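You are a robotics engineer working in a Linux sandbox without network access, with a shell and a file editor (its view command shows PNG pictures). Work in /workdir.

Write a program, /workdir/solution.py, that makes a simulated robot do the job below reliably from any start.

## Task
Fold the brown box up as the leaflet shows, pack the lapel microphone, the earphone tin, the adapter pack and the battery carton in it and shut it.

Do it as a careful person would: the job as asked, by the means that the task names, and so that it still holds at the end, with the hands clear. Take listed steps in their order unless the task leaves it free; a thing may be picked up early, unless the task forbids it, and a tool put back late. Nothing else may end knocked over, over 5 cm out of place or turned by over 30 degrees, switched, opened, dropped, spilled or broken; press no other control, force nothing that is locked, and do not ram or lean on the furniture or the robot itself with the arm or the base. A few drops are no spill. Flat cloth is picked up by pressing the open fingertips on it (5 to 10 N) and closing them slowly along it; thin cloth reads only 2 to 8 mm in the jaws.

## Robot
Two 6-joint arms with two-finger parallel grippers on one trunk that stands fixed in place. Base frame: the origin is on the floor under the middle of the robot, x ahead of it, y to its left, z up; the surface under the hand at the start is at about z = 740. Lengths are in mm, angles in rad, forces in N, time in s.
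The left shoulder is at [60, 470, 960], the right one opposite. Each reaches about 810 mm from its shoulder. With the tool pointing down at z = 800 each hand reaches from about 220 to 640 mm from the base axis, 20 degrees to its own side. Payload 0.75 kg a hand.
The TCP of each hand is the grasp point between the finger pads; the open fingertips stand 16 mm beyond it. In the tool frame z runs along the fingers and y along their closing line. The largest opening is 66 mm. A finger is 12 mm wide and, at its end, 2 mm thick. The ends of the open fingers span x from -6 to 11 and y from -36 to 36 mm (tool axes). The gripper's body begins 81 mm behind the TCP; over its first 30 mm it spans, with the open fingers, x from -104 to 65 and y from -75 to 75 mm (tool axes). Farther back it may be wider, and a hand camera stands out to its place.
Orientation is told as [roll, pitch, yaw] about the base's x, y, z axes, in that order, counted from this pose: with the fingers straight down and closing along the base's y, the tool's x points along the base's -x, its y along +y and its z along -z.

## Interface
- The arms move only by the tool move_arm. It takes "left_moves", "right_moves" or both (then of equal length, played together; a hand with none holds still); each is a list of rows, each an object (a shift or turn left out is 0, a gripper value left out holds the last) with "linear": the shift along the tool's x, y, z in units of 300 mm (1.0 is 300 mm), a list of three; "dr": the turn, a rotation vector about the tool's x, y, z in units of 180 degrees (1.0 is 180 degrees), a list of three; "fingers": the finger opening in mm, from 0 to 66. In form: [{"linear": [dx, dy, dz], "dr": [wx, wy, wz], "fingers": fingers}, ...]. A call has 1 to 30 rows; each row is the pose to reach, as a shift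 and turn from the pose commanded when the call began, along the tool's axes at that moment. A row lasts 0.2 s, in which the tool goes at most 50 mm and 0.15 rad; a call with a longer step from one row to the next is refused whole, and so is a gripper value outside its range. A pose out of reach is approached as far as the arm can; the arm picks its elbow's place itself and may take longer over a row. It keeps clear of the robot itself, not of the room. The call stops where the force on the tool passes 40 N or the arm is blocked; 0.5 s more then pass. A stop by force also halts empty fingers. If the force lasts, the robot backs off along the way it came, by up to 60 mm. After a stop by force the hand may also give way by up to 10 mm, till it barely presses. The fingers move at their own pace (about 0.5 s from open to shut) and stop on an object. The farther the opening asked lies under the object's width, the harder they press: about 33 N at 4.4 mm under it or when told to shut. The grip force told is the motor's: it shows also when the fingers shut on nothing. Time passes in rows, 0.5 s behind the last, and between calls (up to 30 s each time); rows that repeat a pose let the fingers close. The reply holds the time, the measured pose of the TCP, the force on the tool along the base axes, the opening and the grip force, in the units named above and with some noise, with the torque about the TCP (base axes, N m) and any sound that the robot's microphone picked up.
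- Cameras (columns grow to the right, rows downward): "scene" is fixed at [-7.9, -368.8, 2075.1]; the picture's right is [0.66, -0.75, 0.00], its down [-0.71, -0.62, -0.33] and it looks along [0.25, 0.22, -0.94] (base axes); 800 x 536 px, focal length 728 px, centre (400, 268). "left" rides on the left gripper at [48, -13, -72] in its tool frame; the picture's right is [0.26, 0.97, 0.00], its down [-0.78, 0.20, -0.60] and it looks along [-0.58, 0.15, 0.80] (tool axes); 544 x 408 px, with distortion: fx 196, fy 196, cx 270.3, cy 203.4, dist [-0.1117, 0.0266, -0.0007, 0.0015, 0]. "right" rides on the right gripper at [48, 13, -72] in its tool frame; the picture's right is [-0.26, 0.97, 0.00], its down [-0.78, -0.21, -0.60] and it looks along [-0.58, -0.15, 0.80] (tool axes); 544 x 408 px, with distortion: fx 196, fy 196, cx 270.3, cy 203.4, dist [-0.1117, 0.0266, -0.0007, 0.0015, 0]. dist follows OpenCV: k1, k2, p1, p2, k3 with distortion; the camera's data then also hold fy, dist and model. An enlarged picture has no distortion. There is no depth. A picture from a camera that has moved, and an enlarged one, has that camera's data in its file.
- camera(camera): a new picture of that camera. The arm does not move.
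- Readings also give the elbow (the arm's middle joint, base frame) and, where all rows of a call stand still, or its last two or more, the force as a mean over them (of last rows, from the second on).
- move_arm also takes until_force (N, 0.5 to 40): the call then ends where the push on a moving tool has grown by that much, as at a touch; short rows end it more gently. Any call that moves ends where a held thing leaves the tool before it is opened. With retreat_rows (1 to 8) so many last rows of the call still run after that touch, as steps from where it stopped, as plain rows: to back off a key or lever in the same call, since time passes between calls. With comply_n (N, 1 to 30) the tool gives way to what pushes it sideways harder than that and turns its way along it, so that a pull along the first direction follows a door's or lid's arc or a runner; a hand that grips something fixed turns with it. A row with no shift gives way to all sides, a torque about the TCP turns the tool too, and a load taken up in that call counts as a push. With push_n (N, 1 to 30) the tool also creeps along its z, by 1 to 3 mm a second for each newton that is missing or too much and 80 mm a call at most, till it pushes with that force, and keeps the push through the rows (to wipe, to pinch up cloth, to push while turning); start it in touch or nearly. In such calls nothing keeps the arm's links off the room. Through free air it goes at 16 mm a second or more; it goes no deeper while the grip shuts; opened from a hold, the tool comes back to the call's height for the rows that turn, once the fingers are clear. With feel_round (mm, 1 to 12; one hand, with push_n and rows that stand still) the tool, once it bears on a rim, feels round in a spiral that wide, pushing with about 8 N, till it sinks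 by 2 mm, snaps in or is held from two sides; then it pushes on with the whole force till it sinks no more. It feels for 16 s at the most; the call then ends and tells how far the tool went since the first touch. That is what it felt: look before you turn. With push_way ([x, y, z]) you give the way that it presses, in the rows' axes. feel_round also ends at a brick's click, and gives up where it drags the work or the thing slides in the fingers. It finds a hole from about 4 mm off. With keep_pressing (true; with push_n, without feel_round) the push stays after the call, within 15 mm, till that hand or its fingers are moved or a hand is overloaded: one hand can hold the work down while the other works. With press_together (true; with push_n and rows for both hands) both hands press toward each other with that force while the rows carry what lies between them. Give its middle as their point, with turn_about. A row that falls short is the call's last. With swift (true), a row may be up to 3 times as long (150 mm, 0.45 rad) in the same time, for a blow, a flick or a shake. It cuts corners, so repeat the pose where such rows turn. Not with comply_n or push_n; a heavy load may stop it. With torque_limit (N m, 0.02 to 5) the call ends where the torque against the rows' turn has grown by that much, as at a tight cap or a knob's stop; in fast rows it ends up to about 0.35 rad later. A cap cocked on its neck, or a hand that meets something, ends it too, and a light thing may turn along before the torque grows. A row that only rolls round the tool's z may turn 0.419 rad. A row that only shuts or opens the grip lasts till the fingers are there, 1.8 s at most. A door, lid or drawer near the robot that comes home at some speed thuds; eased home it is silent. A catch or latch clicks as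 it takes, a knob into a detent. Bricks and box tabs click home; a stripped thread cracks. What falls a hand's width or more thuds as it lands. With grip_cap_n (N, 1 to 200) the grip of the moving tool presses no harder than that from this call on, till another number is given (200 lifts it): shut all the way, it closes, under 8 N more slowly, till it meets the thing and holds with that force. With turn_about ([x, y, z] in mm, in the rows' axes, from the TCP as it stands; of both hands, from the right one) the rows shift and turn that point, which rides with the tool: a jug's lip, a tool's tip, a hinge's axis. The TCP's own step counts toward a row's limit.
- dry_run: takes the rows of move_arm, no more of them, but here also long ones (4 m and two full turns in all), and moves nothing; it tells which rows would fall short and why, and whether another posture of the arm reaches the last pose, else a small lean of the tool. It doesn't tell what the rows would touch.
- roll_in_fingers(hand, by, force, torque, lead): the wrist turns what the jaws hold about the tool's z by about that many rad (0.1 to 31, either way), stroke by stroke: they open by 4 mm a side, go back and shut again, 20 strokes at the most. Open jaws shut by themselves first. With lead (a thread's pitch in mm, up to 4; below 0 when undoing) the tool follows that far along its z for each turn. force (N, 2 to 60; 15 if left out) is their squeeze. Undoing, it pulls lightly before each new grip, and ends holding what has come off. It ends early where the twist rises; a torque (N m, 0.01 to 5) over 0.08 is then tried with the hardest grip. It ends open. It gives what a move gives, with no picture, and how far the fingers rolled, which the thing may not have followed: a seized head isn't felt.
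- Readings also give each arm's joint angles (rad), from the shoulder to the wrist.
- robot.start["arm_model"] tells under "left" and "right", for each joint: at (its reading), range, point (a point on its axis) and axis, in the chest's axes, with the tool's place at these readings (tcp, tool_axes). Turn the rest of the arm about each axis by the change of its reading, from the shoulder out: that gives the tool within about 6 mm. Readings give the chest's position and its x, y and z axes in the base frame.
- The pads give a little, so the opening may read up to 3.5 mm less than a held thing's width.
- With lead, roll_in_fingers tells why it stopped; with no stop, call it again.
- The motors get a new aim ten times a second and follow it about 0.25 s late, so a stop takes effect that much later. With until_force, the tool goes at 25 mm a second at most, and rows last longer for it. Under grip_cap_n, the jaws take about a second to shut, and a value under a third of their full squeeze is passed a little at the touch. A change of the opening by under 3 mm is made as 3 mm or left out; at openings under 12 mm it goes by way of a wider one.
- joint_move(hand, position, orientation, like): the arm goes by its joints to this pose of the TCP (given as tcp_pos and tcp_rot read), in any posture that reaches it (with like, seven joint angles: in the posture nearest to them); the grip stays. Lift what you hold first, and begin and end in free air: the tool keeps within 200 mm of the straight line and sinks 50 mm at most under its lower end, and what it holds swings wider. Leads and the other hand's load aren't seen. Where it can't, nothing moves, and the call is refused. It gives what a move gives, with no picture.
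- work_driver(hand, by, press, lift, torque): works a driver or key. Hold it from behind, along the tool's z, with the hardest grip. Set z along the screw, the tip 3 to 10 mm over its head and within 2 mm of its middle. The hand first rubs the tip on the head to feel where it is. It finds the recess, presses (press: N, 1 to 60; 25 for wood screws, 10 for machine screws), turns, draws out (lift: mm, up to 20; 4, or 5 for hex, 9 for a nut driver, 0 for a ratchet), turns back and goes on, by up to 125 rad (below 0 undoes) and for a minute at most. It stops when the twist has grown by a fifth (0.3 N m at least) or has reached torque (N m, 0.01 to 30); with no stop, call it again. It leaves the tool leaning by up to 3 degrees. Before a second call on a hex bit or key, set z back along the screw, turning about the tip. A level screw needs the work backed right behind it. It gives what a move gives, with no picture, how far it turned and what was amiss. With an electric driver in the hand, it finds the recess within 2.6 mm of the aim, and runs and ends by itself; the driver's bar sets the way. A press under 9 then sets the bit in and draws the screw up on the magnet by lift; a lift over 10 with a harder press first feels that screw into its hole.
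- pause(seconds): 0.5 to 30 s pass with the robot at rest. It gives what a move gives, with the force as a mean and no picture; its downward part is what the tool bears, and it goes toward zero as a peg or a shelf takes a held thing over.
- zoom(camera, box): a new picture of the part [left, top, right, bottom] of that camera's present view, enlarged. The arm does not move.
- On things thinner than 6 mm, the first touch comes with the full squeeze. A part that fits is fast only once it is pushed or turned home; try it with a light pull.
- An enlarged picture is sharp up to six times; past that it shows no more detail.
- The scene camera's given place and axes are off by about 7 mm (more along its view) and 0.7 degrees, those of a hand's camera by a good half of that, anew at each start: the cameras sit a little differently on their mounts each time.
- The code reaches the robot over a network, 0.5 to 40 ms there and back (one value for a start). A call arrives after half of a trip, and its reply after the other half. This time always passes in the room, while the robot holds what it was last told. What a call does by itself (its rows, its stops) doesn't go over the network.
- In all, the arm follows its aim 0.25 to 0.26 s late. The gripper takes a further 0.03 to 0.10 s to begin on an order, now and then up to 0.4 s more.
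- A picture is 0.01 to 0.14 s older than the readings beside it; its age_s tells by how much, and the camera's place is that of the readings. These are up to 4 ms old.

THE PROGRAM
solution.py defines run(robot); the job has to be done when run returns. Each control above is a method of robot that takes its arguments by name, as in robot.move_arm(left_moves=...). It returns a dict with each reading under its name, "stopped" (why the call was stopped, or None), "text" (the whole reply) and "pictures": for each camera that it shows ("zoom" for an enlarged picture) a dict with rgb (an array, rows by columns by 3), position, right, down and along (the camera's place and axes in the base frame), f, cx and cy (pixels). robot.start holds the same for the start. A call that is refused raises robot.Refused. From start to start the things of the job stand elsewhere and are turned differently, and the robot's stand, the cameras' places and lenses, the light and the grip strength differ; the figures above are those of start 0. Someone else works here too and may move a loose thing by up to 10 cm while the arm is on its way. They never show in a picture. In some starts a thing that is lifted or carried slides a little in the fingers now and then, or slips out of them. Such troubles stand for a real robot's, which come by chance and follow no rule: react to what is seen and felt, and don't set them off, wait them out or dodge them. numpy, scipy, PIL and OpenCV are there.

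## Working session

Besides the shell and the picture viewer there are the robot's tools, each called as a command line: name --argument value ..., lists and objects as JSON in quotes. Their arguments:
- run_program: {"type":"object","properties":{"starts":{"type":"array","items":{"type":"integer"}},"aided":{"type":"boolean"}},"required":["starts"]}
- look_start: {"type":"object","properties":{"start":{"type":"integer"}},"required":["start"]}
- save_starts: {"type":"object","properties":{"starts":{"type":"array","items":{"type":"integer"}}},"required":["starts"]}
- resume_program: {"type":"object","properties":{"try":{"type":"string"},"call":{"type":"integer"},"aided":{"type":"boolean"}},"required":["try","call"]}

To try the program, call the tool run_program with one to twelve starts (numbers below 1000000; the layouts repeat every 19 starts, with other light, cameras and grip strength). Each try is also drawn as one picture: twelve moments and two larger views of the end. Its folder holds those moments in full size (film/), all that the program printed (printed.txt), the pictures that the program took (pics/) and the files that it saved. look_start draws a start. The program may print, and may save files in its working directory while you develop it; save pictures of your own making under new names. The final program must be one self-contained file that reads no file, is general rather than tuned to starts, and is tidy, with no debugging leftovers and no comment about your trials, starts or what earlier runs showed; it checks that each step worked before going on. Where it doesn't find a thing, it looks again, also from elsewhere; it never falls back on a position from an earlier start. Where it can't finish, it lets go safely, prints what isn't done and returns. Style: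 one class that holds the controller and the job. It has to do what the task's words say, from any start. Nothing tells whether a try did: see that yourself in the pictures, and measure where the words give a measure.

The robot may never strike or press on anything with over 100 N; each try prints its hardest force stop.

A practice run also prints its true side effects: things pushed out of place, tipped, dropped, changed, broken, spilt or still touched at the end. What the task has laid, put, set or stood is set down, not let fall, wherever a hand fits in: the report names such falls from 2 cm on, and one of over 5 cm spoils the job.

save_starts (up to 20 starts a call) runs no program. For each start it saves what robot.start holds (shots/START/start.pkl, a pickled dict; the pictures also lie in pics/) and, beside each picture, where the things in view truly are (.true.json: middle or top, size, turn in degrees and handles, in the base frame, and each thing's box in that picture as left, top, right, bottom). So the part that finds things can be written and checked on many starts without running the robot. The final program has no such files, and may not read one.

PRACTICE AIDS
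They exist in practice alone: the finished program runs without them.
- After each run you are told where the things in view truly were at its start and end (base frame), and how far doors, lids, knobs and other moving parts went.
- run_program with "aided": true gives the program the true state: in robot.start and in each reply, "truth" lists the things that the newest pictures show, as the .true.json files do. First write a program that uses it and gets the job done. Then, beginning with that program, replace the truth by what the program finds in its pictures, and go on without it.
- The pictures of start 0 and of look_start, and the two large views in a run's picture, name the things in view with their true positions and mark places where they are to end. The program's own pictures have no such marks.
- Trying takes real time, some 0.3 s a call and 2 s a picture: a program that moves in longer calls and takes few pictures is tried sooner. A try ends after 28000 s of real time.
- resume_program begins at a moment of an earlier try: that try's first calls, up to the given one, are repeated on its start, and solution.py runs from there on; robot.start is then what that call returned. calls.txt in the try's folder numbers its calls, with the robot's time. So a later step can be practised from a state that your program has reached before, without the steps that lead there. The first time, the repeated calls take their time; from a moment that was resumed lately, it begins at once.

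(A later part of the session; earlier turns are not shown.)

```bash
cd /workdir && cat src/b_fit.py src/b_blank.py; cat src/dev.py
```

```text
# ---------------------------------------------------------------- the half-folded box in a picture

FOLDS = [panel for panel in PANELS if panel != "floor"]
SLABS = [(panel, corners) for panel, (*_, corners) in PANELS.items()]
SLABS += [("inner wall", [(s * 70, -193), (s * 69, -196.3), (s * 37.5, -196.3), (s * 36.5, -193)][::s]) for s in (1, -1)]


@cache
def slab_points(step=4.0):
    """The corners of both faces of all slabs, and points along their cut edges with the ways
    these face; each with the number of its slab."""
    corners, cuts = [], []
    flat = [np.float32(outline) for _, outline in SLABS]
    for i, outline in enumerate(flat):
        corners += [(i, x, y, z) for x, y in outline for z in (0, CARD)]
        for a, b in zip(outline, np.roll(outline, -1, 0)):
            out = unit([a[1] - b[1], b[0] - a[0]])
            out *= np.sign(out @ (a - outline.mean(0)))
            count = int(np.linalg.norm(b - a) / step)
            for p in a + np.outer((np.arange(count) + 0.5) / max(count, 1), b - a):
                if all(cv2.pointPolygonTest(other, tuple(p + out), False) < 0 for other in flat):
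                    cuts.append((i, *p, CARD / 2, *out, 0))
    return np.array(corners), np.array(cuts)


def on_slabs(motions, rows, columns=slice(1, 4), moved=1):
    """Points or ways listed with the numbers of their slabs, carried by the slabs' motions."""
    M = motions[rows[:, 0].astype(int)]
    return np.einsum("nij,nj->ni", M[:, :3, :3], rows[:, columns]) + moved * M[:, :3, 3]


def slab_motions(box, angles):
    motions = folded(angles)
    return box @ np.array([motions[panel] for panel, _ in SLABS])


def paint(picture, camera, motions):
    """Which slab (counted from 1) each pixel would show."""
    rows = slab_points()[0]
    corners = on_slabs(motions, rows)
    px = np.round(16 * (project(picture, camera, corners) - 0.5)).astype(np.int32)
    ends = np.searchsorted(rows[:, 0], np.arange(len(SLABS) + 1))
    shown = np.zeros(picture["rgb"].shape[:2], np.uint8)
    for i in np.argsort(np.add.reduceat(corners[:, 2], ends[:-1]) / np.diff(ends)):
        cv2.fillConvexPoly(shown, cv2.convexHull(px[ends[i]:ends[i + 1]]), int(i) + 1, shift=4)
    return shown


def covered(picture, camera, shapes):
    """The pixels that convex shapes, each given by points in the room, would cover."""
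    mask = np.zeros(picture["rgb"].shape[:2], np.uint8)
    for points in shapes:
        px = project(picture, camera, np.asarray(points, float)).clip(-9999, 9999)
        cv2.fillConvexPoly(mask, cv2.convexHull(np.round(px).astype(np.int32)), 1)
    return mask > 0


def rays_of(picture, camera, px):
    """The ways in the room along which pixels look."""
    flat = (px.reshape(-1, 1, 2) - [picture["cx"], picture["cy"]]) / [picture["f"], picture.get("fy", picture["f"])]
    if "dist" in picture:
        flat = cv2.undistortPoints(flat, np.eye(3), np.array(picture["dist"]))
    return flat.reshape(px.shape) @ camera[:3, :2].T + camera[:3, 2]


def at_height(camera, rays, z):
    """The x and y at which a camera's rays come down to a height."""
    return camera[:2, 3] + rays[..., :2] * (camera[2, 3] - z) / np.maximum(-rays[..., 2:], 1e-3)


def card_evidence(rgb, plain, ground, hidden):
    """For each pixel, how much it looks like card (-1 to 1) and like a dark cut edge of it (0 to 1).
    `plain` marks where nothing else is as brown, `ground` the brownish floor of the room among
    that, and `hidden` what the arms cover."""
    warm, light = warmth(cv2.GaussianBlur(rgb, (0, 0), 0.6)), np.log(rgb.mean(2, dtype=np.float32) + 10)
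    warm = (warm - np.percentile(warm[plain & ~hidden & (light > 4)], 25)) / 0.1 - 1
    warm = np.where(ground, 1.8 * (warm - 0.4), warm)
    like = np.where((light < 3.2) | (warm > 4), np.minimum(warm, 0), 1.3 * warm).clip(-1, 1)
    dark = cv2.morphologyEx(light, cv2.MORPH_BLACKHAT, cv2.getStructuringElement(cv2.MORPH_ELLIPSE, (7, 7)))
    dark = np.minimum(cv2.GaussianBlur(dark, (0, 0), 1) / 0.3, 1) * np.clip(2 * cv2.GaussianBlur(like, (0, 0), 1.5) + 0.8, 0, 1)
    like = 0.55 * like + 0.45 * cv2.dilate(like, np.ones((3, 3), np.uint8))      # painted slabs come out half a pixel too wide
    return np.where(hidden, 0, np.where(plain, like, np.minimum(like, -0.05))), np.where(hidden, 0.2, dark)


def likeness(picture, camera, evidence, box, angles):
    """How well a box so placed and folded explains the picture."""
    like, dark = evidence
    motions, cuts = slab_motions(box, angles), slab_points()[1]
    shown = paint(picture, camera, motions)
    points = on_slabs(motions, cuts)
    sight = camera[:3, 3] - points
    facing = (on_slabs(motions, cuts, slice(4, 7), 0) * sight).sum(1) / np.linalg.norm(sight, axis=1)
    px = project(picture, camera, points)
    column, row = np.clip(px, 0, np.array(shown.shape[::-1]) - 1).astype(int).T
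    expected = 0.7 * np.maximum(facing, 0) * (shown[row, column] == cuts[:, 0] + 1)
    return cv2.mean(like, shown)[0] * cv2.countNonZero(shown) + 25 * expected @ (sample(dark, px) - expected / 2)


def climb(score, x, moves, steps):
    """Goes uphill along the given moves, in ever smaller steps. Gives the score and the place."""
    best = score(x)
    for step in steps:
        for _ in range(12):
            before = best
            for move in moves:
                for sign in (step, -step):
                    gone = False
                    while (value := score(x + sign * move)) > best:
                        best, x, gone = value, x + sign * move, True
                    if gone:
                        break
            if best < before + 5:
                break
    return best, x


def fit_box(picture, camera, evidence, box, guesses, loose):
    """The box's pose and fold angles that explain a picture best. Each guess holds all angles, and
    the first is the likeliest. Only the `loose` angles may change; those on which the guesses differ
    are searched for most widely."""
    known, guesses = guesses[0], np.array([[0, 0, 0] + [guess[fold] for fold in loose] for guess in guesses])
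    doubtful = np.ptp(guesses, axis=0) > 1
    least = np.array([-70 if fold.endswith(" ear") else -4 for fold in loose])
    middle = carry(box, [0, 70 * np.cos(np.radians(known["back wall"])), 0])

    def unpack(x):
        return shift([*x[:2], 0] + middle) @ pose(rz(x[2] / 150), 0) @ shift(-middle) @ box, {**known, **dict(zip(loose, x[3:]))}

    def score(x):
        surprise = np.log1p(((x - guesses) / np.where(doubtful, 8, 3))[:, 3:] ** 2).sum(1) + 4 * (np.arange(len(guesses)) > 0)
        return likeness(picture, camera, evidence, *unpack(x)) - 20 * surprise.min() if (x[3:] >= least).all() else -np.inf

    def best(results):
        return max(results, key=lambda result: result[0])[1]

    placing = list(np.eye(3 + len(loose))[:3])
    bends = [{fold: 0.35 if fold in ("back wall", "lid") else 1} for fold in loose]
    bends += [{"back wall": 1, "lid": -1.2}, {"front wall": 1, "wall top": -1}, {"front wall": 1, "wall top": -2}, {"wall top": 2, "inner wall": -2.2}]
    bending = [np.r_[0, 0, 0, [bend.get(fold, 0) for fold in loose]] for bend in bends if set(bend) <= set(loose)]
    starts = [climb(score, guess, placing, (16, 4, 1)) for guess in guesses]
    x = best(starts)
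    if doubtful.any():
        tries = np.tile([x, guesses[0]], (50 * min(doubtful.sum(), 3) ** 2, 1))
        tries[:, doubtful] = np.random.default_rng(0).uniform(guesses.min(0) - 12, guesses.max(0) + 12, tries.shape)[:, doubtful]
        tries = [start for _, start in starts] + sorted(tries, key=score)[-3:]
        x = best(climb(score, start, placing + [bend for bend in bending if bend[doubtful].any()], (4, 1.5)) for start in tries)
    for _ in range(2):
        for i, fold in enumerate(loose):
            tries = np.tile(x, (64, 1))
            tries[1:, 3 + i] = np.linspace(least[i], 120, 63)
            x = max(tries, key=score)
        x = climb(score, x, placing + bending, (2, 1, 0.4))[1]
    return unpack(x)


def misfit(picture, camera, evidence, box, angles):
    """The share of a box's outline along which the picture shows no card inside or card outside."""
    shown = paint(picture, camera, slab_motions(box, angles))
    solid, near, far = (shown > 0).astype(np.uint8), np.ones((7, 7), np.uint8), np.ones((15, 15), np.uint8)
    inside = (cv2.erode(solid, near) > cv2.erode(solid, far)) & (shown != 1)
    outside = cv2.dilate(solid, far) > cv2.dilate(solid, near)
    return ((evidence[0][inside] < -0.5).sum() + (evidence[0][outside] > 0.5).sum()) / (outside.sum() + 1) if outside.any() else 1.0
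# ---------------------------------------------------------------- the blank
# Box frame: origin on the table under the middle of the floor panel, x across the blank and away
# from the robot, y along it toward the lid, z up.

TABLE = 740.0
CARD = 2.8
HALF_OUTLINE = [(76, 355.5), (87.7, 314.8), (93, 314.8), (93, 308), (133.3, 292.2), (133.3, 192.4),
                (122.5, 171.6), (109, 155.3), (99.5, 149.5), (93, 147.6), (93, 141.7), (97, 141.7), (97, 89),
                (100, 89), (100, 145.2), (134.4, 145.2), (143.8, 126), (143.8, 88.8), (145.6, 88.8),
                (145.6, -88.6), (143.8, -88.6), (143.8, -127.2), (134, -147.2), (100, -147.2), (100, -141),
                (94.2, -141), (90.8, -193.3), (70, -193.3), (69, -196.3), (37.5, -196.3), (36.5, -193.3)]
OUTLINE = np.array(HALF_OUTLINE + [(-x, y) for x, y in HALF_OUTLINE[::-1]])


def mirrored(half):
    return half + [(-x, y) for x, y in half[::-1]]


# Each panel: the panel it hangs on, a point of its crease, the way from there to its free edge
# (degrees from +x) and its corners, all as they lie in the flat blank.
PANELS = {
    "floor": (None, (0, 0), 0, mirrored([(96.5, 91.6), (96.5, -91.6)])),
    "front wall": ("floor", (0, -91.6), -90, mirrored([(98, -91.6), (98, -140.5)])),
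    "wall top": ("front wall", (0, -140.5), -90, mirrored([(94.2, -140.5), (94, -147.4)])),
    "inner wall": ("wall top", (0, -147.4), -90, mirrored([(94, -147.4), (90.8, -193.3)])),
    "back wall": ("floor", (0, 91.6), 90, mirrored([(97, 140.5), (97, 91.6)])),
    "lid": ("back wall", (0, 140.5), 90, mirrored([(92.5, 314), (92.5, 140.5)])),
    "flap": ("lid", (0, 314), 90, mirrored([(76, 355.5), (88, 314)])),
}
ENDS = {"near": -1, "far": 1}
for end, s in ENDS.items():
    for name, parent, crease, way, corners in [
            ("side", "floor", (96.5, 0), 90 - 90 * s, [(145.6, 88.6), (145.6, -88.6), (96.5, -88.6), (96.5, 88.6)]),
            ("front ear", end + " side", (122, -88.3), -90, [(143.8, -88.3), (143.8, -127.2), (134, -147.2), (100, -147.2), (100, -88.3)]),
            ("back ear", end + " side", (122, 88.3), 90, [(134.4, 145.2), (143.8, 126), (143.8, 88.3), (100, 88.3), (100, 145.2)]),
            ("wing", "lid", (92, 227), 90 - 90 * s, [(133.3, 292.2), (133.3, 192.4), (122.5, 171.6), (109, 155.3), (99.5, 149.5), (92, 147.6), (92, 308.4)])]:
        PANELS[f"{end} {name}"] = (parent, (s * crease[0], crease[1]), way, [(s * x, y) for x, y in corners[::s]])


@cache
def crease_of(panel):
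    """A crease's frame in the flat blank: x toward the free edge, y along the crease, z up."""
    _, point, way, _ = PANELS[panel]
    return pose(rz(np.radians(way)), [*point, CARD / 2])


def width_of(panel):
    """From a panel's crease to its free edge."""
    return carry(inv(crease_of(panel)), [(x, y, 0) for x, y in PANELS[panel][3]])[:, 0].max()


def sprung_back(angle):
    """The angle at which a panel rests after it was held at another for some seconds."""
    return 0.63 * (angle - 9)


def folded(angles):
    """For each panel, the motion from the flat blank to where these fold angles (degrees) put it."""
    motions = {"floor": np.eye(4)}
    for panel, (parent, *_) in PANELS.items():
        if parent:
            crease = crease_of(panel)
            motions[panel] = motions[parent] @ crease @ pose(ry(-np.radians(angles[panel])), 0) @ inv(crease)
    return motions


def outline_samples(step=5.0):
    """Points along the flat blank's rim (box frame) with their outward normals."""
    points, normals = [], []
    for a, b in zip(OUTLINE, np.roll(OUTLINE, -1, 0)):
        length = np.linalg.norm(b - a)
        in_slit = a[0] == b[0] and 96 < abs(a[0]) < 101
        if length > 10 and not in_slit:
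            t = (b - a) / length
            for f in np.linspace(3, length - 3, max(int(length / step), 2)):
                points.append([*(a + t * f), 0.0])
                normals.append([-t[1], t[0], 0.0])
    return np.array(points), np.array(normals)


# ---------------------------------------------------------------- pictures


def camera_pose(picture):
    u, _, vt = np.linalg.svd(np.column_stack([picture["right"], picture["down"], picture["along"]]))
    return pose(u @ vt, picture["position"])


def project(picture, camera, points):
    d = (points - camera[:3, 3]) @ camera[:3, :3]
    z = np.maximum(d[..., 2], 1e-3)
    x, y = d[..., 0] / z, d[..., 1] / z
    if "dist" in picture:
        k1, k2, p1, p2, k3 = picture["dist"]
        r = np.minimum(x * x + y * y, 9)
        g = 1 + r * (k1 + r * (k2 + r * k3))
        x, y = x * g + 2 * p1 * x * y + p2 * (r + 2 * x * x), y * g + p1 * (r + 2 * y * y) + 2 * p2 * x * y
    return np.stack([picture["cx"] + picture["f"] * x, picture["cy"] + picture.get("fy", picture["f"]) * y], -1)


def sample(image, pixels):
    return map_coordinates(image, [pixels[..., 1] - 0.5, pixels[..., 0] - 0.5], order=1, mode="nearest")


def from_above(picture, camera, frame, xs, ys):
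    """The picture laid on the xy plane of `frame`: row i is xs[i], column j is ys[j]."""
    x, y = np.meshgrid(xs, ys, indexing="ij")
    px = project(picture, camera, carry(frame, np.stack([x, y, 0 * x], -1))).astype(np.float32) - 0.5
    return cv2.remap(picture["rgb"], px[..., 0], px[..., 1], cv2.INTER_LINEAR)


def warmth(rgb):
    """Red against blue, whatever the brightness: about 0.3 on the card and 0 on the table."""
    a = rgb.astype(np.float32)
    return (a[..., 0] - a[..., 2]) / (a[..., 0] + a[..., 2] + 25)


def search_blank(picture, camera):
    """Coarse pose of the flat blank on the table, and how well it matches (1 is perfect)."""
    cell = 4.0
    xs, ys = np.arange(-100, 1100, cell), np.arange(-700, 800, cell)
    top = from_above(picture, camera, shift([0, 0, TABLE + CARD]), xs, ys)
    warm = warmth(top)
    lit = top.mean(2) > 45
    warm -= np.median(warm[lit & (abs(xs - 500) < 250)[:, None] & (abs(ys) < 450)[None]].clip(max=0.12))
    score = (np.clip((warm - 0.09) / 0.04, -1, 1) * np.where(lit, 1, 0.3)).astype(np.float32)
    best, mid = (-np.inf,), 100
    for yaw in np.radians(np.arange(-50, 51, 2)):
        shape = np.zeros((2 * mid + 1, 2 * mid + 1), np.uint8)
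        cv2.fillPoly(shape, [np.round((OUTLINE @ rz(yaw)[:2, :2].T)[:, ::-1] / cell + mid).astype(np.int32)], 1)
        ring = cv2.dilate(shape, np.ones((9, 9), np.uint8)) - shape
        match = cv2.matchTemplate(score, (shape / shape.sum() - ring / ring.sum()).astype(np.float32), cv2.TM_CCORR)
        i, j = np.unravel_index(match.argmax(), match.shape)
        best = max(best, (match[i, j] / 2, yaw, xs[i + mid], ys[j + mid]))
    return pose(rz(best[1]), [best[2], best[3], TABLE]), best[0]


def fit_rim(picture, camera, trust=0.01):
    """Refines a camera's pose in the box frame on the flat blank's rim; `trust` is how many pixels
    a shift of the camera by 1 mm counts. Gives the pose and its covariance, or None."""
    points, normals = outline_samples()
    rgb = picture["rgb"].astype(np.float32)
    brown, light = gaussian_filter(rgb[..., 0] - rgb[..., 2], 0.6), rgb.mean(2)
    height, width = light.shape
    x = np.zeros(6)
    for reach in (24, 16, 10, 6, 4, 3, 3):
        T = nudged(camera, x)
        facing = ((T[:3, 3] - points) * normals).sum(1) > 0
        rim = points + np.outer(np.where(facing, 0, CARD), [0, 0, 1])
        px = project(picture, T, rim)
        along = project(picture, T, rim + np.cross(normals, [0, 0, 1])) - px
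        n = np.c_[-along[:, 1], along[:, 0]] / (np.linalg.norm(along, axis=1)[:, None] + 1e-9)
        n *= np.sign(((project(picture, T, rim + normals) - px) * n).sum(1))[:, None]
        steps = np.arange(-reach - 3, reach + 3.01, 0.5)
        line = px[:, None] + steps[None, :, None] * n[:, None]
        b, lum = sample(brown, line), sample(light, line)
        fall = (b[:, :-4] - b[:, 4:])[:, 4:-4]
        i, k = np.arange(len(px)), np.clip(fall.argmax(1), 1, fall.shape[1] - 2)
        before, peak, after = fall[i, k - 1], fall[i, k], fall[i, k + 1]
        offset = steps[k + 6] + 0.5 * np.clip(0.5 * (before - after) / np.minimum(before - 2 * peak + after, -1e-6), -1, 1)
        ok = (px > 4).all(1) & (px < [width - 4, height - 4]).all(1) & ((rim - T[:3, 3]) @ T[:3, 2] > 20)
        ok &= (peak > 8) & (lum[i, k + 12] > 0.55 * lum[i, k]) & (b[i, k + 12] < b[i, k] - 0.2 * lum[i, k])
        if ok.sum() < 30:
            return None
        seen = (px + offset[:, None] * n)[ok]

        def misses(x):
            off = ((project(picture, nudged(camera, x), rim[ok]) - seen) * n[ok]).sum(1)
            return np.r_[off, np.tile(trust * x[:3] / 10, 100), 0.01 * x[3:]]

        fit = least_squares(misses, x, loss="cauchy", f_scale=max(reach / 8, 0.4))
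        x = fit.x
    if (abs(fit.fun[:ok.sum()]) < 0.8).mean() < 0.75:
        return None
    return nudged(camera, x), 0.25 * np.linalg.inv(fit.jac.T @ fit.jac)


FINGER_ENDS = [np.array([[-2.8, s * 33.2, 16], [8.4, s * 33.2, 16], [8.4, s * 35, 16]]) for s in (1, -1)]


def fingertip_bounds(pictures, mount):
    """For each open fingertip in a hand camera's view: some directions, and how far it reaches along them."""
    light = np.sort([p["rgb"].mean(2) for p in pictures], axis=0)[-2].astype(np.float32)
    fine = cv2.resize(light, None, fx=4, fy=4, interpolation=cv2.INTER_CUBIC)
    rows, columns = np.indices(fine.shape)
    bounds = []
    for end in FINGER_ENDS:
        middle = end.mean(0)
        tip, root = project(pictures[0], mount, np.array([middle, middle * [1, 1.1, 0]]))
        near = np.hypot(columns / 4 - tip[0], rows / 4 - tip[1]) < 30
        dark = near & (fine < np.percentile(fine[near], [4, 80]).mean())
        _, labels, stats, _ = cv2.connectedComponentsWithStats(dark.astype(np.uint8))
        finger = labels == 1 + stats[1:, cv2.CC_STAT_AREA].argmax()
        ways = np.array([rz(a)[:2, :2] @ unit(tip - root) for a in np.radians([-50, -25, 0, 25, 50])])
        bounds.append((ways, ((np.c_[columns[finger], rows[finger]] + 0.5) / 4 @ ways.T).max(0)))
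    return bounds



def free_strip(picture, camera, box):
    """The table's edge in front of the flat blank and the foot of the leaflet's stand behind it, each as x at y = 0 and a slope."""
    cell = 2.0
    xs, ys = np.arange(120, 900, cell), np.arange(-420, 420, cell)
    light = np.log(from_above(picture, camera, shift([0, 0, TABLE]), xs, ys).mean(2) + 12)
    blank = np.zeros(light.shape, np.uint8)
    corners = carry(box, np.c_[OUTLINE, 0 * OUTLINE[:, 0]])
    cv2.fillPoly(blank, [np.round((corners[:, 1::-1] - [ys[0], xs[0]]) / cell).astype(np.int32)], 1)
    rise = gaussian_filter(light, (1, 3), order=(1, 0)) * (cv2.dilate(blank, np.ones((7, 7), np.uint8)) == 0)

    def lines(image, starts, span, slopes):
        y = np.arange(*span, 6.0)
        x = starts[:, None, None] + np.outer(slopes, y)
        return map_coordinates(image, [(x - xs[0]) / cell, (0 * x + y - ys[0]) / cell], order=1)

    starts, slopes = np.arange(160, box[0, 3] - 60, cell), np.linspace(-0.06, 0.06, 25)
    i, j = divmod(lines(rise, starts, (-410, 410), slopes).mean(2).argmax(), len(slopes))
    edge = starts[i], slopes[j]
    starts, slopes = np.arange(box[0, 3] + 130, 820, cell), np.linspace(-0.36, 0.36, 73)
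    strength = np.percentile(lines(abs(rise), starts, (-120, 170), slopes), 35, axis=2)
    first = np.argmax(strength.max(1) > 0.4 * strength.max())
    i, j = np.unravel_index(strength[first:first + 5].argmax(), (5, len(slopes)))
    return edge, (starts[first + i], slopes[j])

import pickle, os
from PIL import Image
np.set_printoptions(precision=2, suppress=True, linewidth=220)
LOG=[]; OWNER=[]; KNOWN={}; SHOWN={}
class Counting:
    def __init__(s, robot, n=0): s._r=robot; s.n=n; s.start=robot.start; s.Refused=robot.Refused
    def __getattr__(s, name):
        f=getattr(s._r,name)
        def call(**kw):
            s.n+=1; r=f(**kw); s.last=r; KNOWN.update(true_angles(r))
            for l in r.get('text','').split('\n'):
                if any(w in l.lower() for w in ('sound','click','thud','heard','crack')): print('SOUND',s.n,l,[k for k in r if 'sound' in k or 'hear' in k])
            if name=='move_arm' and OWNER: LOG.append((s.n,{h:OWNER[0].command[h].copy() for h in HANDS},{k:v for k,v in r.items() if k not in('text','pictures')}))
            return r
        return call
def save(b, tag, quiet=False):
    d={k:v for k,v in b.__dict__.items() if k!='robot'}; d['reply']={k:v for k,v in b.reply.items() if k!='pictures'}
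    d['KNOWN']=dict(KNOWN); d.pop('note',None)
    pickle.dump((b.robot.n,d),open(f'state_{b.robot.n}.pkl','wb')); quiet or print('== saved',tag,'call',b.robot.n,'t',b.reply['t'])
def begin(robot, state=None):
    if state is None: OWNER.append(BoxPacker(Counting(robot))); return OWNER[0]
    n,d=pickle.load(open('/workdir/runs/'+state,'rb')); b=BoxPacker.__new__(BoxPacker); b.holder=b.frame=None; b.trim={h:np.zeros(3) for h in HANDS}; b.push={h:np.zeros(3) for h in HANDS}; b.angle={p:0.0 for p in PANELS if p!='floor'}; KNOWN.update(d.pop('KNOWN',{})); b.__dict__.update(d); b.robot=Counting(robot,n); OWNER.append(b); return b
def angles(r):
    return {short(t['name']):t['now'] for t in r.get('truth',[]) if 'now' in t and abs(t['now'])>0.5}
def boxtruth(r):
    return [(t['centre'],t['yaw'],t['tilt']) for t in r.get('truth',[]) if t['name']=='brown box']
def show(b,h,tag=''):
    T=inv(b.box)@b.tip(h); W=inv(b.box)@b.target(h)
    print(tag,h[0],'tip',T[:3,3].round(1),'err',(T[:3,3]-W[:3,3]).round(1),'F',b.reply[h+'_wrist_force'],angles(b.robot.last),boxtruth(b.robot.last))
def hsnap(b,h,tag):
    pic,q=b.look(h); Image.fromarray(pic['rgb']).save(f's_{b.robot.n:03d}_{tag}.png'); print('  hsnap',b.robot.n,tag,angles(b.robot.last))

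PIV={'left side':(-96.5,0),'left back ear':(-121.9,88.3),'back wall':(0,91.6),'left front ear':(-121.9,-88.3),'front wall':(0,-91.6),'left lid wing':(-92,227.3),'right lid wing':(92,227.3),'wall top':(0,-140.5),'lid':(0,140.5),'inner wall':(0,-147.4),'right side':(96.5,0),'right front ear':(121.9,-88.3),'right back ear':(121.9,88.3),'lid flap':(0,314)}
def true_box(r):
    T={t['name']:t for t in r['truth']}; A=[(0,0)]; Q=[T['brown box']['centre'][:2]]
    for k,v in PIV.items():
        t=T.get('brown box '+k)
        if t and abs(t['pivot'][2]-741.5)<1.6 and abs(np.hypot(*np.subtract(t['pivot'][:2],Q[0]))-np.hypot(*v))<2: A.append(v); Q.append(t['pivot'][:2])
    A=np.array(A,float); Q=np.array(Q,float); a=A-A.mean(0); q=Q-Q.mean(0)
    th=np.arctan2((a[:,0]*q[:,1]-a[:,1]*q[:,0]).sum(),(a*q).sum()) if len(A)>2 else np.radians(T['brown box']['yaw'])
    return pose(rz(th),np.r_[Q.mean(0)-rz(th)[:2,:2]@A.mean(0),TABLE])

def short(n): return n[10:].replace('left','near').replace('right','far').replace('lid wing','wing').replace('lid flap','flap')
def live(b): return bool(getattr(b.robot,'last',{}).get('truth')) and any(t['name']=='brown box' for t in b.robot.last['truth'])
def true_angles(r): return {short(t['name']):t['now'] for t in r.get('truth',[]) if 'now' in t and t['name'].startswith('brown box')}
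def note(b,h,tag,frame=None):
    if mocked(b): return
    B=b.C@true_box(b.robot.last) if live(b) and hasattr(b,'C') else b.box
    F=B if frame is None else B@inv(b.box)@frame; w=b.reply[h+'_gripper_width']; T=inv(F)@b.tip(h); e=(inv(F)@b.tip(h)-inv(F)@b.target(h))[:3,3]
    D=inv(b.box)@B; a={k:v for k,v in KNOWN.items() if abs(v-SHOWN.get(k,b.angle[k]))>0.9}; SHOWN.update(a); tilt=[t['tilt'] for t in b.robot.last.get('truth',[]) if t['name']=='brown box']
    tips=sorted([carry(T,[0,s*w/2,0]).round().astype(int).tolist() for s in ((1,-1) if w>4 else (0,))])
    nprint(f"  [{b.robot.n}] {h[0]} {tag}",*tips,'e',e.round().astype(int),'w%.0f g%.0f'%(w,b.reply[h+'_grip_force']),a,'box',D[:2,3].round().astype(int),round(np.degrees(yaw_of(D)),1),*([f'tilt {tilt[0]}'] if tilt and tilt[0] else []),*[l for l in b.reply['text'].split('\n') if 'sound' in l.lower() or 'click' in l.lower()])
BoxPacker.sounds=''; BoxPacker.carrying=False; BoxPacker.note=note; BoxPacker.frame=None
import builtins, sys
if os.getcwd()!='/workdir':
    _out=open('out.txt','w')
    _notes=open('notes.txt','w')
    def nprint(*a,**k): builtins.print(*a,**k,file=_notes,flush=True)
    def print(*a,**k): builtins.print(*a,**k,file=_out,flush=True); nprint(*a,**k)
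else: nprint=print
def stop_note(b):
    r=b.reply; why=r['stopped'] or [l for l in r['text'].split('\n') if 'reach' in l]
    if 'left the tool' in str(why): nprint('  slip',b.robot.n); return
    print('STOP',b.robot.n,str(why)[:170],*[(h,np.degrees(b.read_joints(h)).round().astype(int).tolist(),r[h+'_wrist_force'],carry(inv(b.box),b.tip(h)[:3,3]).round().tolist()) for h in HANDS])
BoxPacker.stop_note=stop_note

def mocked(b): return isinstance(b.robot._r,tuple(globals().get('MOCKS',())))
def step_note(b,step):
    f=getattr(step,'func',step); b.tag='_'.join([f.__name__]+[getattr(a,'__name__',str(a)).replace(' ','_') for a in getattr(step,'args',())])
    save(b,'',quiet=True); print('STEP',b.tag,b.robot.n)
def see_note(b,pic,camera,guesses,wrong,box,angle):
    d=dict(pic=pic,camera=camera,before=b.box.copy(),guesses=guesses,box=box,angle=angle,joints={h:b.read_joints(h)+b.zero[h] for h in HANDS},lines=(b.table_edge,b.leaflet),locked=b.locked); err=''
    if 'truth' in b.robot.start:
        r=b.robot.last if live(b) else b.robot.camera(camera='scene')
        if live(b):
            B=true_box(r)
            if not hasattr(b,'C'): b.C=box@inv(B)
            D=inv(b.C@B)@box; d['true']=(b.C@B,dict(KNOWN))
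            err={k:round(v) for k,v in KNOWN.items() if abs(v-angle[k])>4}
            if apart(D,np.eye(4))[0]>2.5: err['xy']=D[:2,3].round().tolist()
    n=f'{b.robot.n:03d}_{b.tag}'; pickle.dump(d,open(f'w_{n}.pkl','wb')); Image.fromarray(pic['rgb']).save(f's_{n}.png')
    print('SEE',b.robot.n,b.tag,box[:2,3].round(),round(np.degrees(yaw_of(box)),1),{k:round(float(v),1) for k,v in angle.items() if abs(v)>0.6},'|',f'misfit {wrong:.2f}' if wrong>0.015 else '',f'TRUE {err}' if err else '')
def check_note(b,pic,box):
    d,a=apart(box,b.box)
    if d>5 or a>0.04: print('  check',b.robot.n,round(d),round(np.degrees(a),1)); Image.fromarray(pic['rgb']).save(f's_{b.robot.n:03d}_check.png')
def find_note(b,name,pic,camera,found):
    T=[t for t in b.robot.last.get('truth',[]) if t['name']==name]
    pickle.dump(dict(pic=pic,camera=camera,name=name,truth=T,C=getattr(b,'C',None),box=b.box),open(f'f_{b.robot.n:03d}.pkl','wb')); Image.fromarray(pic['rgb']).save(f's_{b.robot.n:03d}_find.png')
    print('  find',b.robot.n,name,'hand' if 'dist' in pic else 'scene',*([round(found[0],2),(inv(b.box)@found[1])[:2,3].round(),round(np.degrees(yaw_of(inv(b.box)@found[1])))] if found else [None]),*[('TRUE',carry(inv(b.box)@b.C,t['centre']).round().tolist(),t['tilt']) for t in T if t['tilt']>2 or not found or np.linalg.norm(carry(b.C,t['centre'])-found[1][:3,3])>5])
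BoxPacker.tag='flat'
for f in (step_note,see_note,check_note,find_note): setattr(BoxPacker,f.__name__,f)
def fail_note(b):
    import traceback; print('FAILED',b.robot.n,traceback.format_exc()[-700:])
BoxPacker.fail_note=fail_note
```

```bash
cd /workdir && ls runs/081_start167 | head -100 | tr '\n' ' '; echo; head -30 runs/081_start167/out.txt | cut -c1-250; echo; head -30 runs/081_start171/out.txt | cut -c1-250; cat sheet.py; ls *.py
```

```text
calls.txt film film.png notes.txt out.txt pics printed.txt s_040_flat.png s_065_slide.png s_092_prise_side_near_14.png s_119_prise_side_far_14.png s_138_slide.png s_171_fold_side_near.png s_201_fold_side_near.png s_203_check.png s_227_fold_side_near.png s_254_fold_side_near.png s_288_fold_side_far.png s_314_turn_ear_in_near_front.png s_337_turn_ear_in_far_front.png s_349_check.png s_358_turn_ear_in_near_back.png s_361_check.png s_372_slide.png s_375_check.png s_386_slide.png s_405_slide.png s_407_check.png s_416_turn_ear_in_near_back.png s_418_check.png s_427_turn_ear_in_near_back.png s_429_check.png s_433_check.png s_439_check.png s_450_turn_ear_in_near_back.png s_452_check.png s_461_turn_ear_in_far_back.png s_463_check.png s_472_turn_ear_in_far_back.png s_474_check.png s_483_turn_ear_in_far_back.png s_485_check.png s_494_turn_ear_in_far_back.png solution.py state_119.pkl state_138.pkl state_171.pkl state_201.pkl state_227.pkl state_254.pkl state_288.pkl state_314.pkl state_337.pkl state_358.pkl state_372.pkl state_386.pkl state_40.pkl state_405.pkl state_416.pkl state_427.pkl state_450.pkl state_461.pkl state_472.pkl state_483.pkl state_65.pkl state_92.pkl w_040_flat.pkl w_065_slide.pkl w_092_prise_side_near_14.pkl w_119_prise_side_far_14.pkl w_138_slide.pkl w_171_fold_side_near.pkl w_201_fold_side_near.pkl w_227_fold_side_near.pkl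 w_254_fold_side_near.pkl w_288_fold_side_far.pkl w_314_turn_ear_in_near_front.pkl w_337_turn_ear_in_far_front.pkl w_358_turn_ear_in_near_back.pkl w_372_slide.pkl w_386_slide.pkl w_405_slide.pkl w_416_turn_ear_in_near_back.pkl w_427_turn_ear_in_near_back.pkl w_450_turn_ear_in_near_back.pkl w_461_turn_ear_in_far_back.pkl w_472_turn_ear_in_far_back.pkl w_483_turn_ear_in_far_back.pkl w_494_turn_ear_in_far_back.pkl 
blank [472.  12. 740.] -2.0 0.70012957
scene fit True
left 0.4; left 0.5; left 0.8; left 0.9; left 0.7; left 0.4; right 0.4; right 0.9; right 0.7; right 0.9; right 0.6; right 1.0; scene fit True
scene [0.09 0.  ]

cal rms 0.91 fingers [ 0.2 -1.1 -0.5 -0.   0.1  0.3  0.2  0.2 -0.1 -0.  -0.6 -0.4 -0.1  0.1  0.1  0.   0.1 -0.1 -0.7  0.9] box [469.05   0.68 740.  ] 1.29
{'left': array([ 0.1,  0.2, -0.4,  0.7, -0.7,  3.2]), 'right': array([ 0.3,  0.3, -0.2, -2.3,  0.3,  1.4])} [ 1.6 -0.2 -6.1  0.3  1.4 -0.6] [-2.5 -3.3 -3.8  0.7 -1.9 -0.1] 0.52
SEE 40 flat [468.  -1.] 1.3 {} |  
STEP slide 40
  easiest left 12 23.9
  easiest right 24 3.1
SEE 65 slide [436.  90.] 0.4 {} |  TRUE {'xy': [0.0, 4.0]}
STEP prise_side_near_14 65
  easiest right (35, np.int64(82)) 15.1
  easiest left (-1, 0, 0) 19.4
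SEE 92 prise_side_near_14 [437.  92.] 0.4 {'near side': 16.0} |  TRUE {'xy': [1.0, 6.0]}
STEP prise_side_far_14 92
  easiest right (35, np.int64(82)) 15.3
  easiest left (1, -10, -10) 2.0
SEE 119 prise_side_far_14 [436.  92.] 6.2 {'near side': 10.0, 'far side': 16.4} |  TRUE {'near side': 16, 'far side': 12, 'xy': [8.0, 7.0]}
STEP slide 119
  easiest left 12 25.5
  easiest right 24 1.2
SEE 138 slide [434.  90.] 1.0 {'near side': 9.0, 'far side': 16.4} |  TRUE {'near side': 16, 'far side': 12, 'xy': [7.0, 7.0]}
STEP fold_side_near 138
  easiest right (35, np.int64(82)) 7.8
  easiest left (-1, -24, 10) 2.5
SEE 171 fold_side_near [440.  91.] -0.9 {'near side': 85.4, 'near front ear': -38.1, 'near back ear': -40.1, 'far side': 16.4} |  TRUE {'near side': 94, 'far side': 12, 'xy': [8.0, 7.0]}
STEP fold_side_near 171
  easiest right (35, np.int64(82)) 7.6

blank [388. -20. 740.] 16.0 0.6642952
scene fit True
left 0.7; left 0.3; left 0.7; left 1.3; left 0.5; left 0.3; right 0.4; right 0.9; right 0.6; right 0.8; right 0.6; right 1.0; scene fit True
scene [0.62 0.  ]

cal rms 0.8 fingers [ 0.8 -0.   0.3  0.6  0.4  0.2  0.   0.  -0.1 -0.1 -0.5 -0.6 -0.4 -0.1 -0.   0.6  0.3 -0.2 -0.9  0.4] box [401.81 -12.08 740.  ] 15.97
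{'left': array([ 0.6,  0.4, -0.3, -2.6,  0. , -0.2]), 'right': array([ 1.4,  0.2, -0.3, -2.2, -1.8, -4.2])} [-0.9 -4.9 -5.6  0.5  0.2 -0.3] [-2.  -4.7 -1.8  0.2 -1.8 -2.2] 0.47
SEE 35 flat [401. -13.] 15.8 {} |  
STEP slide 35
  easiest left 12 16.2
  easiest right 24 3.2
SEE 69 slide [432.  89.] -0.3 {} |  
STEP prise_side_near_14 69
  easiest right (35, np.int64(82)) 13.8
  easiest left (-1, 0, 0) 19.7
SEE 95 prise_side_near_14 [432.  86.] -0.3 {'near side': 16.0} |  TRUE {'xy': [-3.0, -2.0]}
STEP prise_side_far_14 95
  easiest right (35, np.int64(82)) 13.7
  easiest left (1, -10, -10) 2.0
SEE 122 prise_side_far_14 [428.  88.] 2.3 {'near side': 13.2} |  TRUE {'far side': 13}
STEP prise_side_far_16 122
  easiest right (35, np.int64(82)) 16.0
  easiest left (1, -10, -10) 4.8
SEE 149 prise_side_far_16 [423.  88.] 5.9 {'near side': 12.8, 'far side': 14.6} |  TRUE {'far side': 22}
STEP fold_side_near 149
  easiest right (35, np.int64(82)) 7.8
  check 155 6 0.0
  easiest left (-1, -12, 10) 6.3
SEE 182 fold_side_near [426.  89.] 5.9 {'near side': 92.8, 'near front ear': -35.9, 'near back ear': -38.0, 'far side': 14.6} |  TRUE {'near back ear': -34, 'far side': 22}
STEP fold_side_far 182
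import sys
from PIL import Image, ImageDraw
# sheet.py out cols width files...
out,cols,w=sys.argv[1],int(sys.argv[2]),int(sys.argv[3]); fs=sys.argv[4:]
ims=[Image.open(f).convert('RGB') for f in fs]; ims=[i.resize((w,int(i.height*w/i.width)),Image.LANCZOS) for i in ims]
h=max(i.height for i in ims); W=Image.new('RGB',(cols*w,h*((len(ims)+cols-1)//cols)))
for j,(i,f) in enumerate(zip(ims,fs)):
    ImageDraw.Draw(i).text((3,3),f.split('/')[-1][:-4],fill=(255,255,0)); W.paste(i,((j%cols)*w,(j//cols)*h))
W.save(out)
an1.py
an10.py
an11.py
an12.py
an13.py
an14.py
an15.py
an16.py
an17.py
an18.py
an2.py
an3.py
an4.py
an5.py
an6.py
an7.py
an8.py
an9.py
e1.py
e10.py
e11.py
e12.py
e13.py
e14.py
e15.py
e16.py
e17.py
e18.py
e19.py
e2.py
e20.py
e21.py
e22.py
e23.py
e24.py
e25.py
e3.py
e4.py
e5.py
e6.py
e7.py
e8.py
e9.py
ed.py
final.py
lib.py
lib0.py
mock.py
mock2.py
mockall.py
rect.py
rv.py
sheet.py
solution.py
srch.py
t1.py
vis0.py
vt0.py
vt1.py
vt2.py
vt3.py
vt4.py
vt5.py
vt6.py
vt7.py
vt8.py
```

```bash
cd /workdir && python3 sheet.py tmp/a.png 2 800 runs/081_start167/s_092*.png runs/081_start167/s_119*.png runs/081_start171/s_182*.png runs/081_start171/s_216*.png; cat vt8.py | head -60; ls runs/081_start171/w_*
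```

```text
import lib
from vt7 import *
th0=GOODS['lapel microphone']; P=[]
for f in sorted(glob.glob('runs/*/[gh]_*.pkl')):
    d=pickle.load(open(f,'rb'))
    if 'hand' in d and d['name']!='lapel microphone': continue
    t=[t for t in d['truth'] if t['name']=='lapel microphone'][0]; G=d['C']@pose(rz(np.radians(t['yaw']+90)),t['centre'])
    pic,cam=(d['hand'],d['hand_camera']) if 'hand' in d else (d['pic'],d['camera'])
    P.append([(s,p) for s,p in patches(pic,cam,th0) if np.linalg.norm(s[:2,3]-G[:2,3])<20])
b0=lib.body
for r in (5,8,11):
  for zs in (1,0.7,0.4):
    lib.body=lambda th:b0(th)*[1,1,zs]
    print(r,zs,np.mean([min(fit_thing(th0._replace(corner=r),p,s,(0,1,5))[0] for s,p in c) for c in P[::2]]).round(2),end='; ')
runs/081_start171/w_035_flat.pkl
runs/081_start171/w_069_slide.pkl
runs/081_start171/w_095_prise_side_near_14.pkl
runs/081_start171/w_122_prise_side_far_14.pkl
runs/081_start171/w_149_prise_side_far_16.pkl
runs/081_start171/w_182_fold_side_near.pkl
runs/081_start171/w_216_fold_side_far.pkl
runs/081_start171/w_229_slide.pkl
runs/081_start171/w_242_slide.pkl
runs/081_start171/w_256_slide.pkl
runs/081_start171/w_274_slide.pkl
runs/081_start171/w_292_slide.pkl
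runs/081_start171/w_310_slide.pkl
runs/081_start171/w_336_turn_ear_in_near_front.pkl
runs/081_start171/w_348_slide.pkl
runs/081_start171/w_360_slide.pkl
runs/081_start171/w_372_slide.pkl
runs/081_start171/w_384_slide.pkl
runs/081_start171/w_396_slide.pkl
runs/081_start171/w_408_slide.pkl
runs/081_start171/w_428_turn_ear_in_far_front.pkl
runs/081_start171/w_429_turn_ear_in_far_front.pkl
runs/081_start171/w_430_turn_ear_in_far_front.pkl
runs/081_start171/w_439_slide.pkl
runs/081_start171/w_448_slide.pkl
runs/081_start171/w_457_slide.pkl
runs/081_start171/w_466_slide.pkl
runs/081_start171/w_475_slide.pkl
runs/081_start171/w_484_slide.pkl
```

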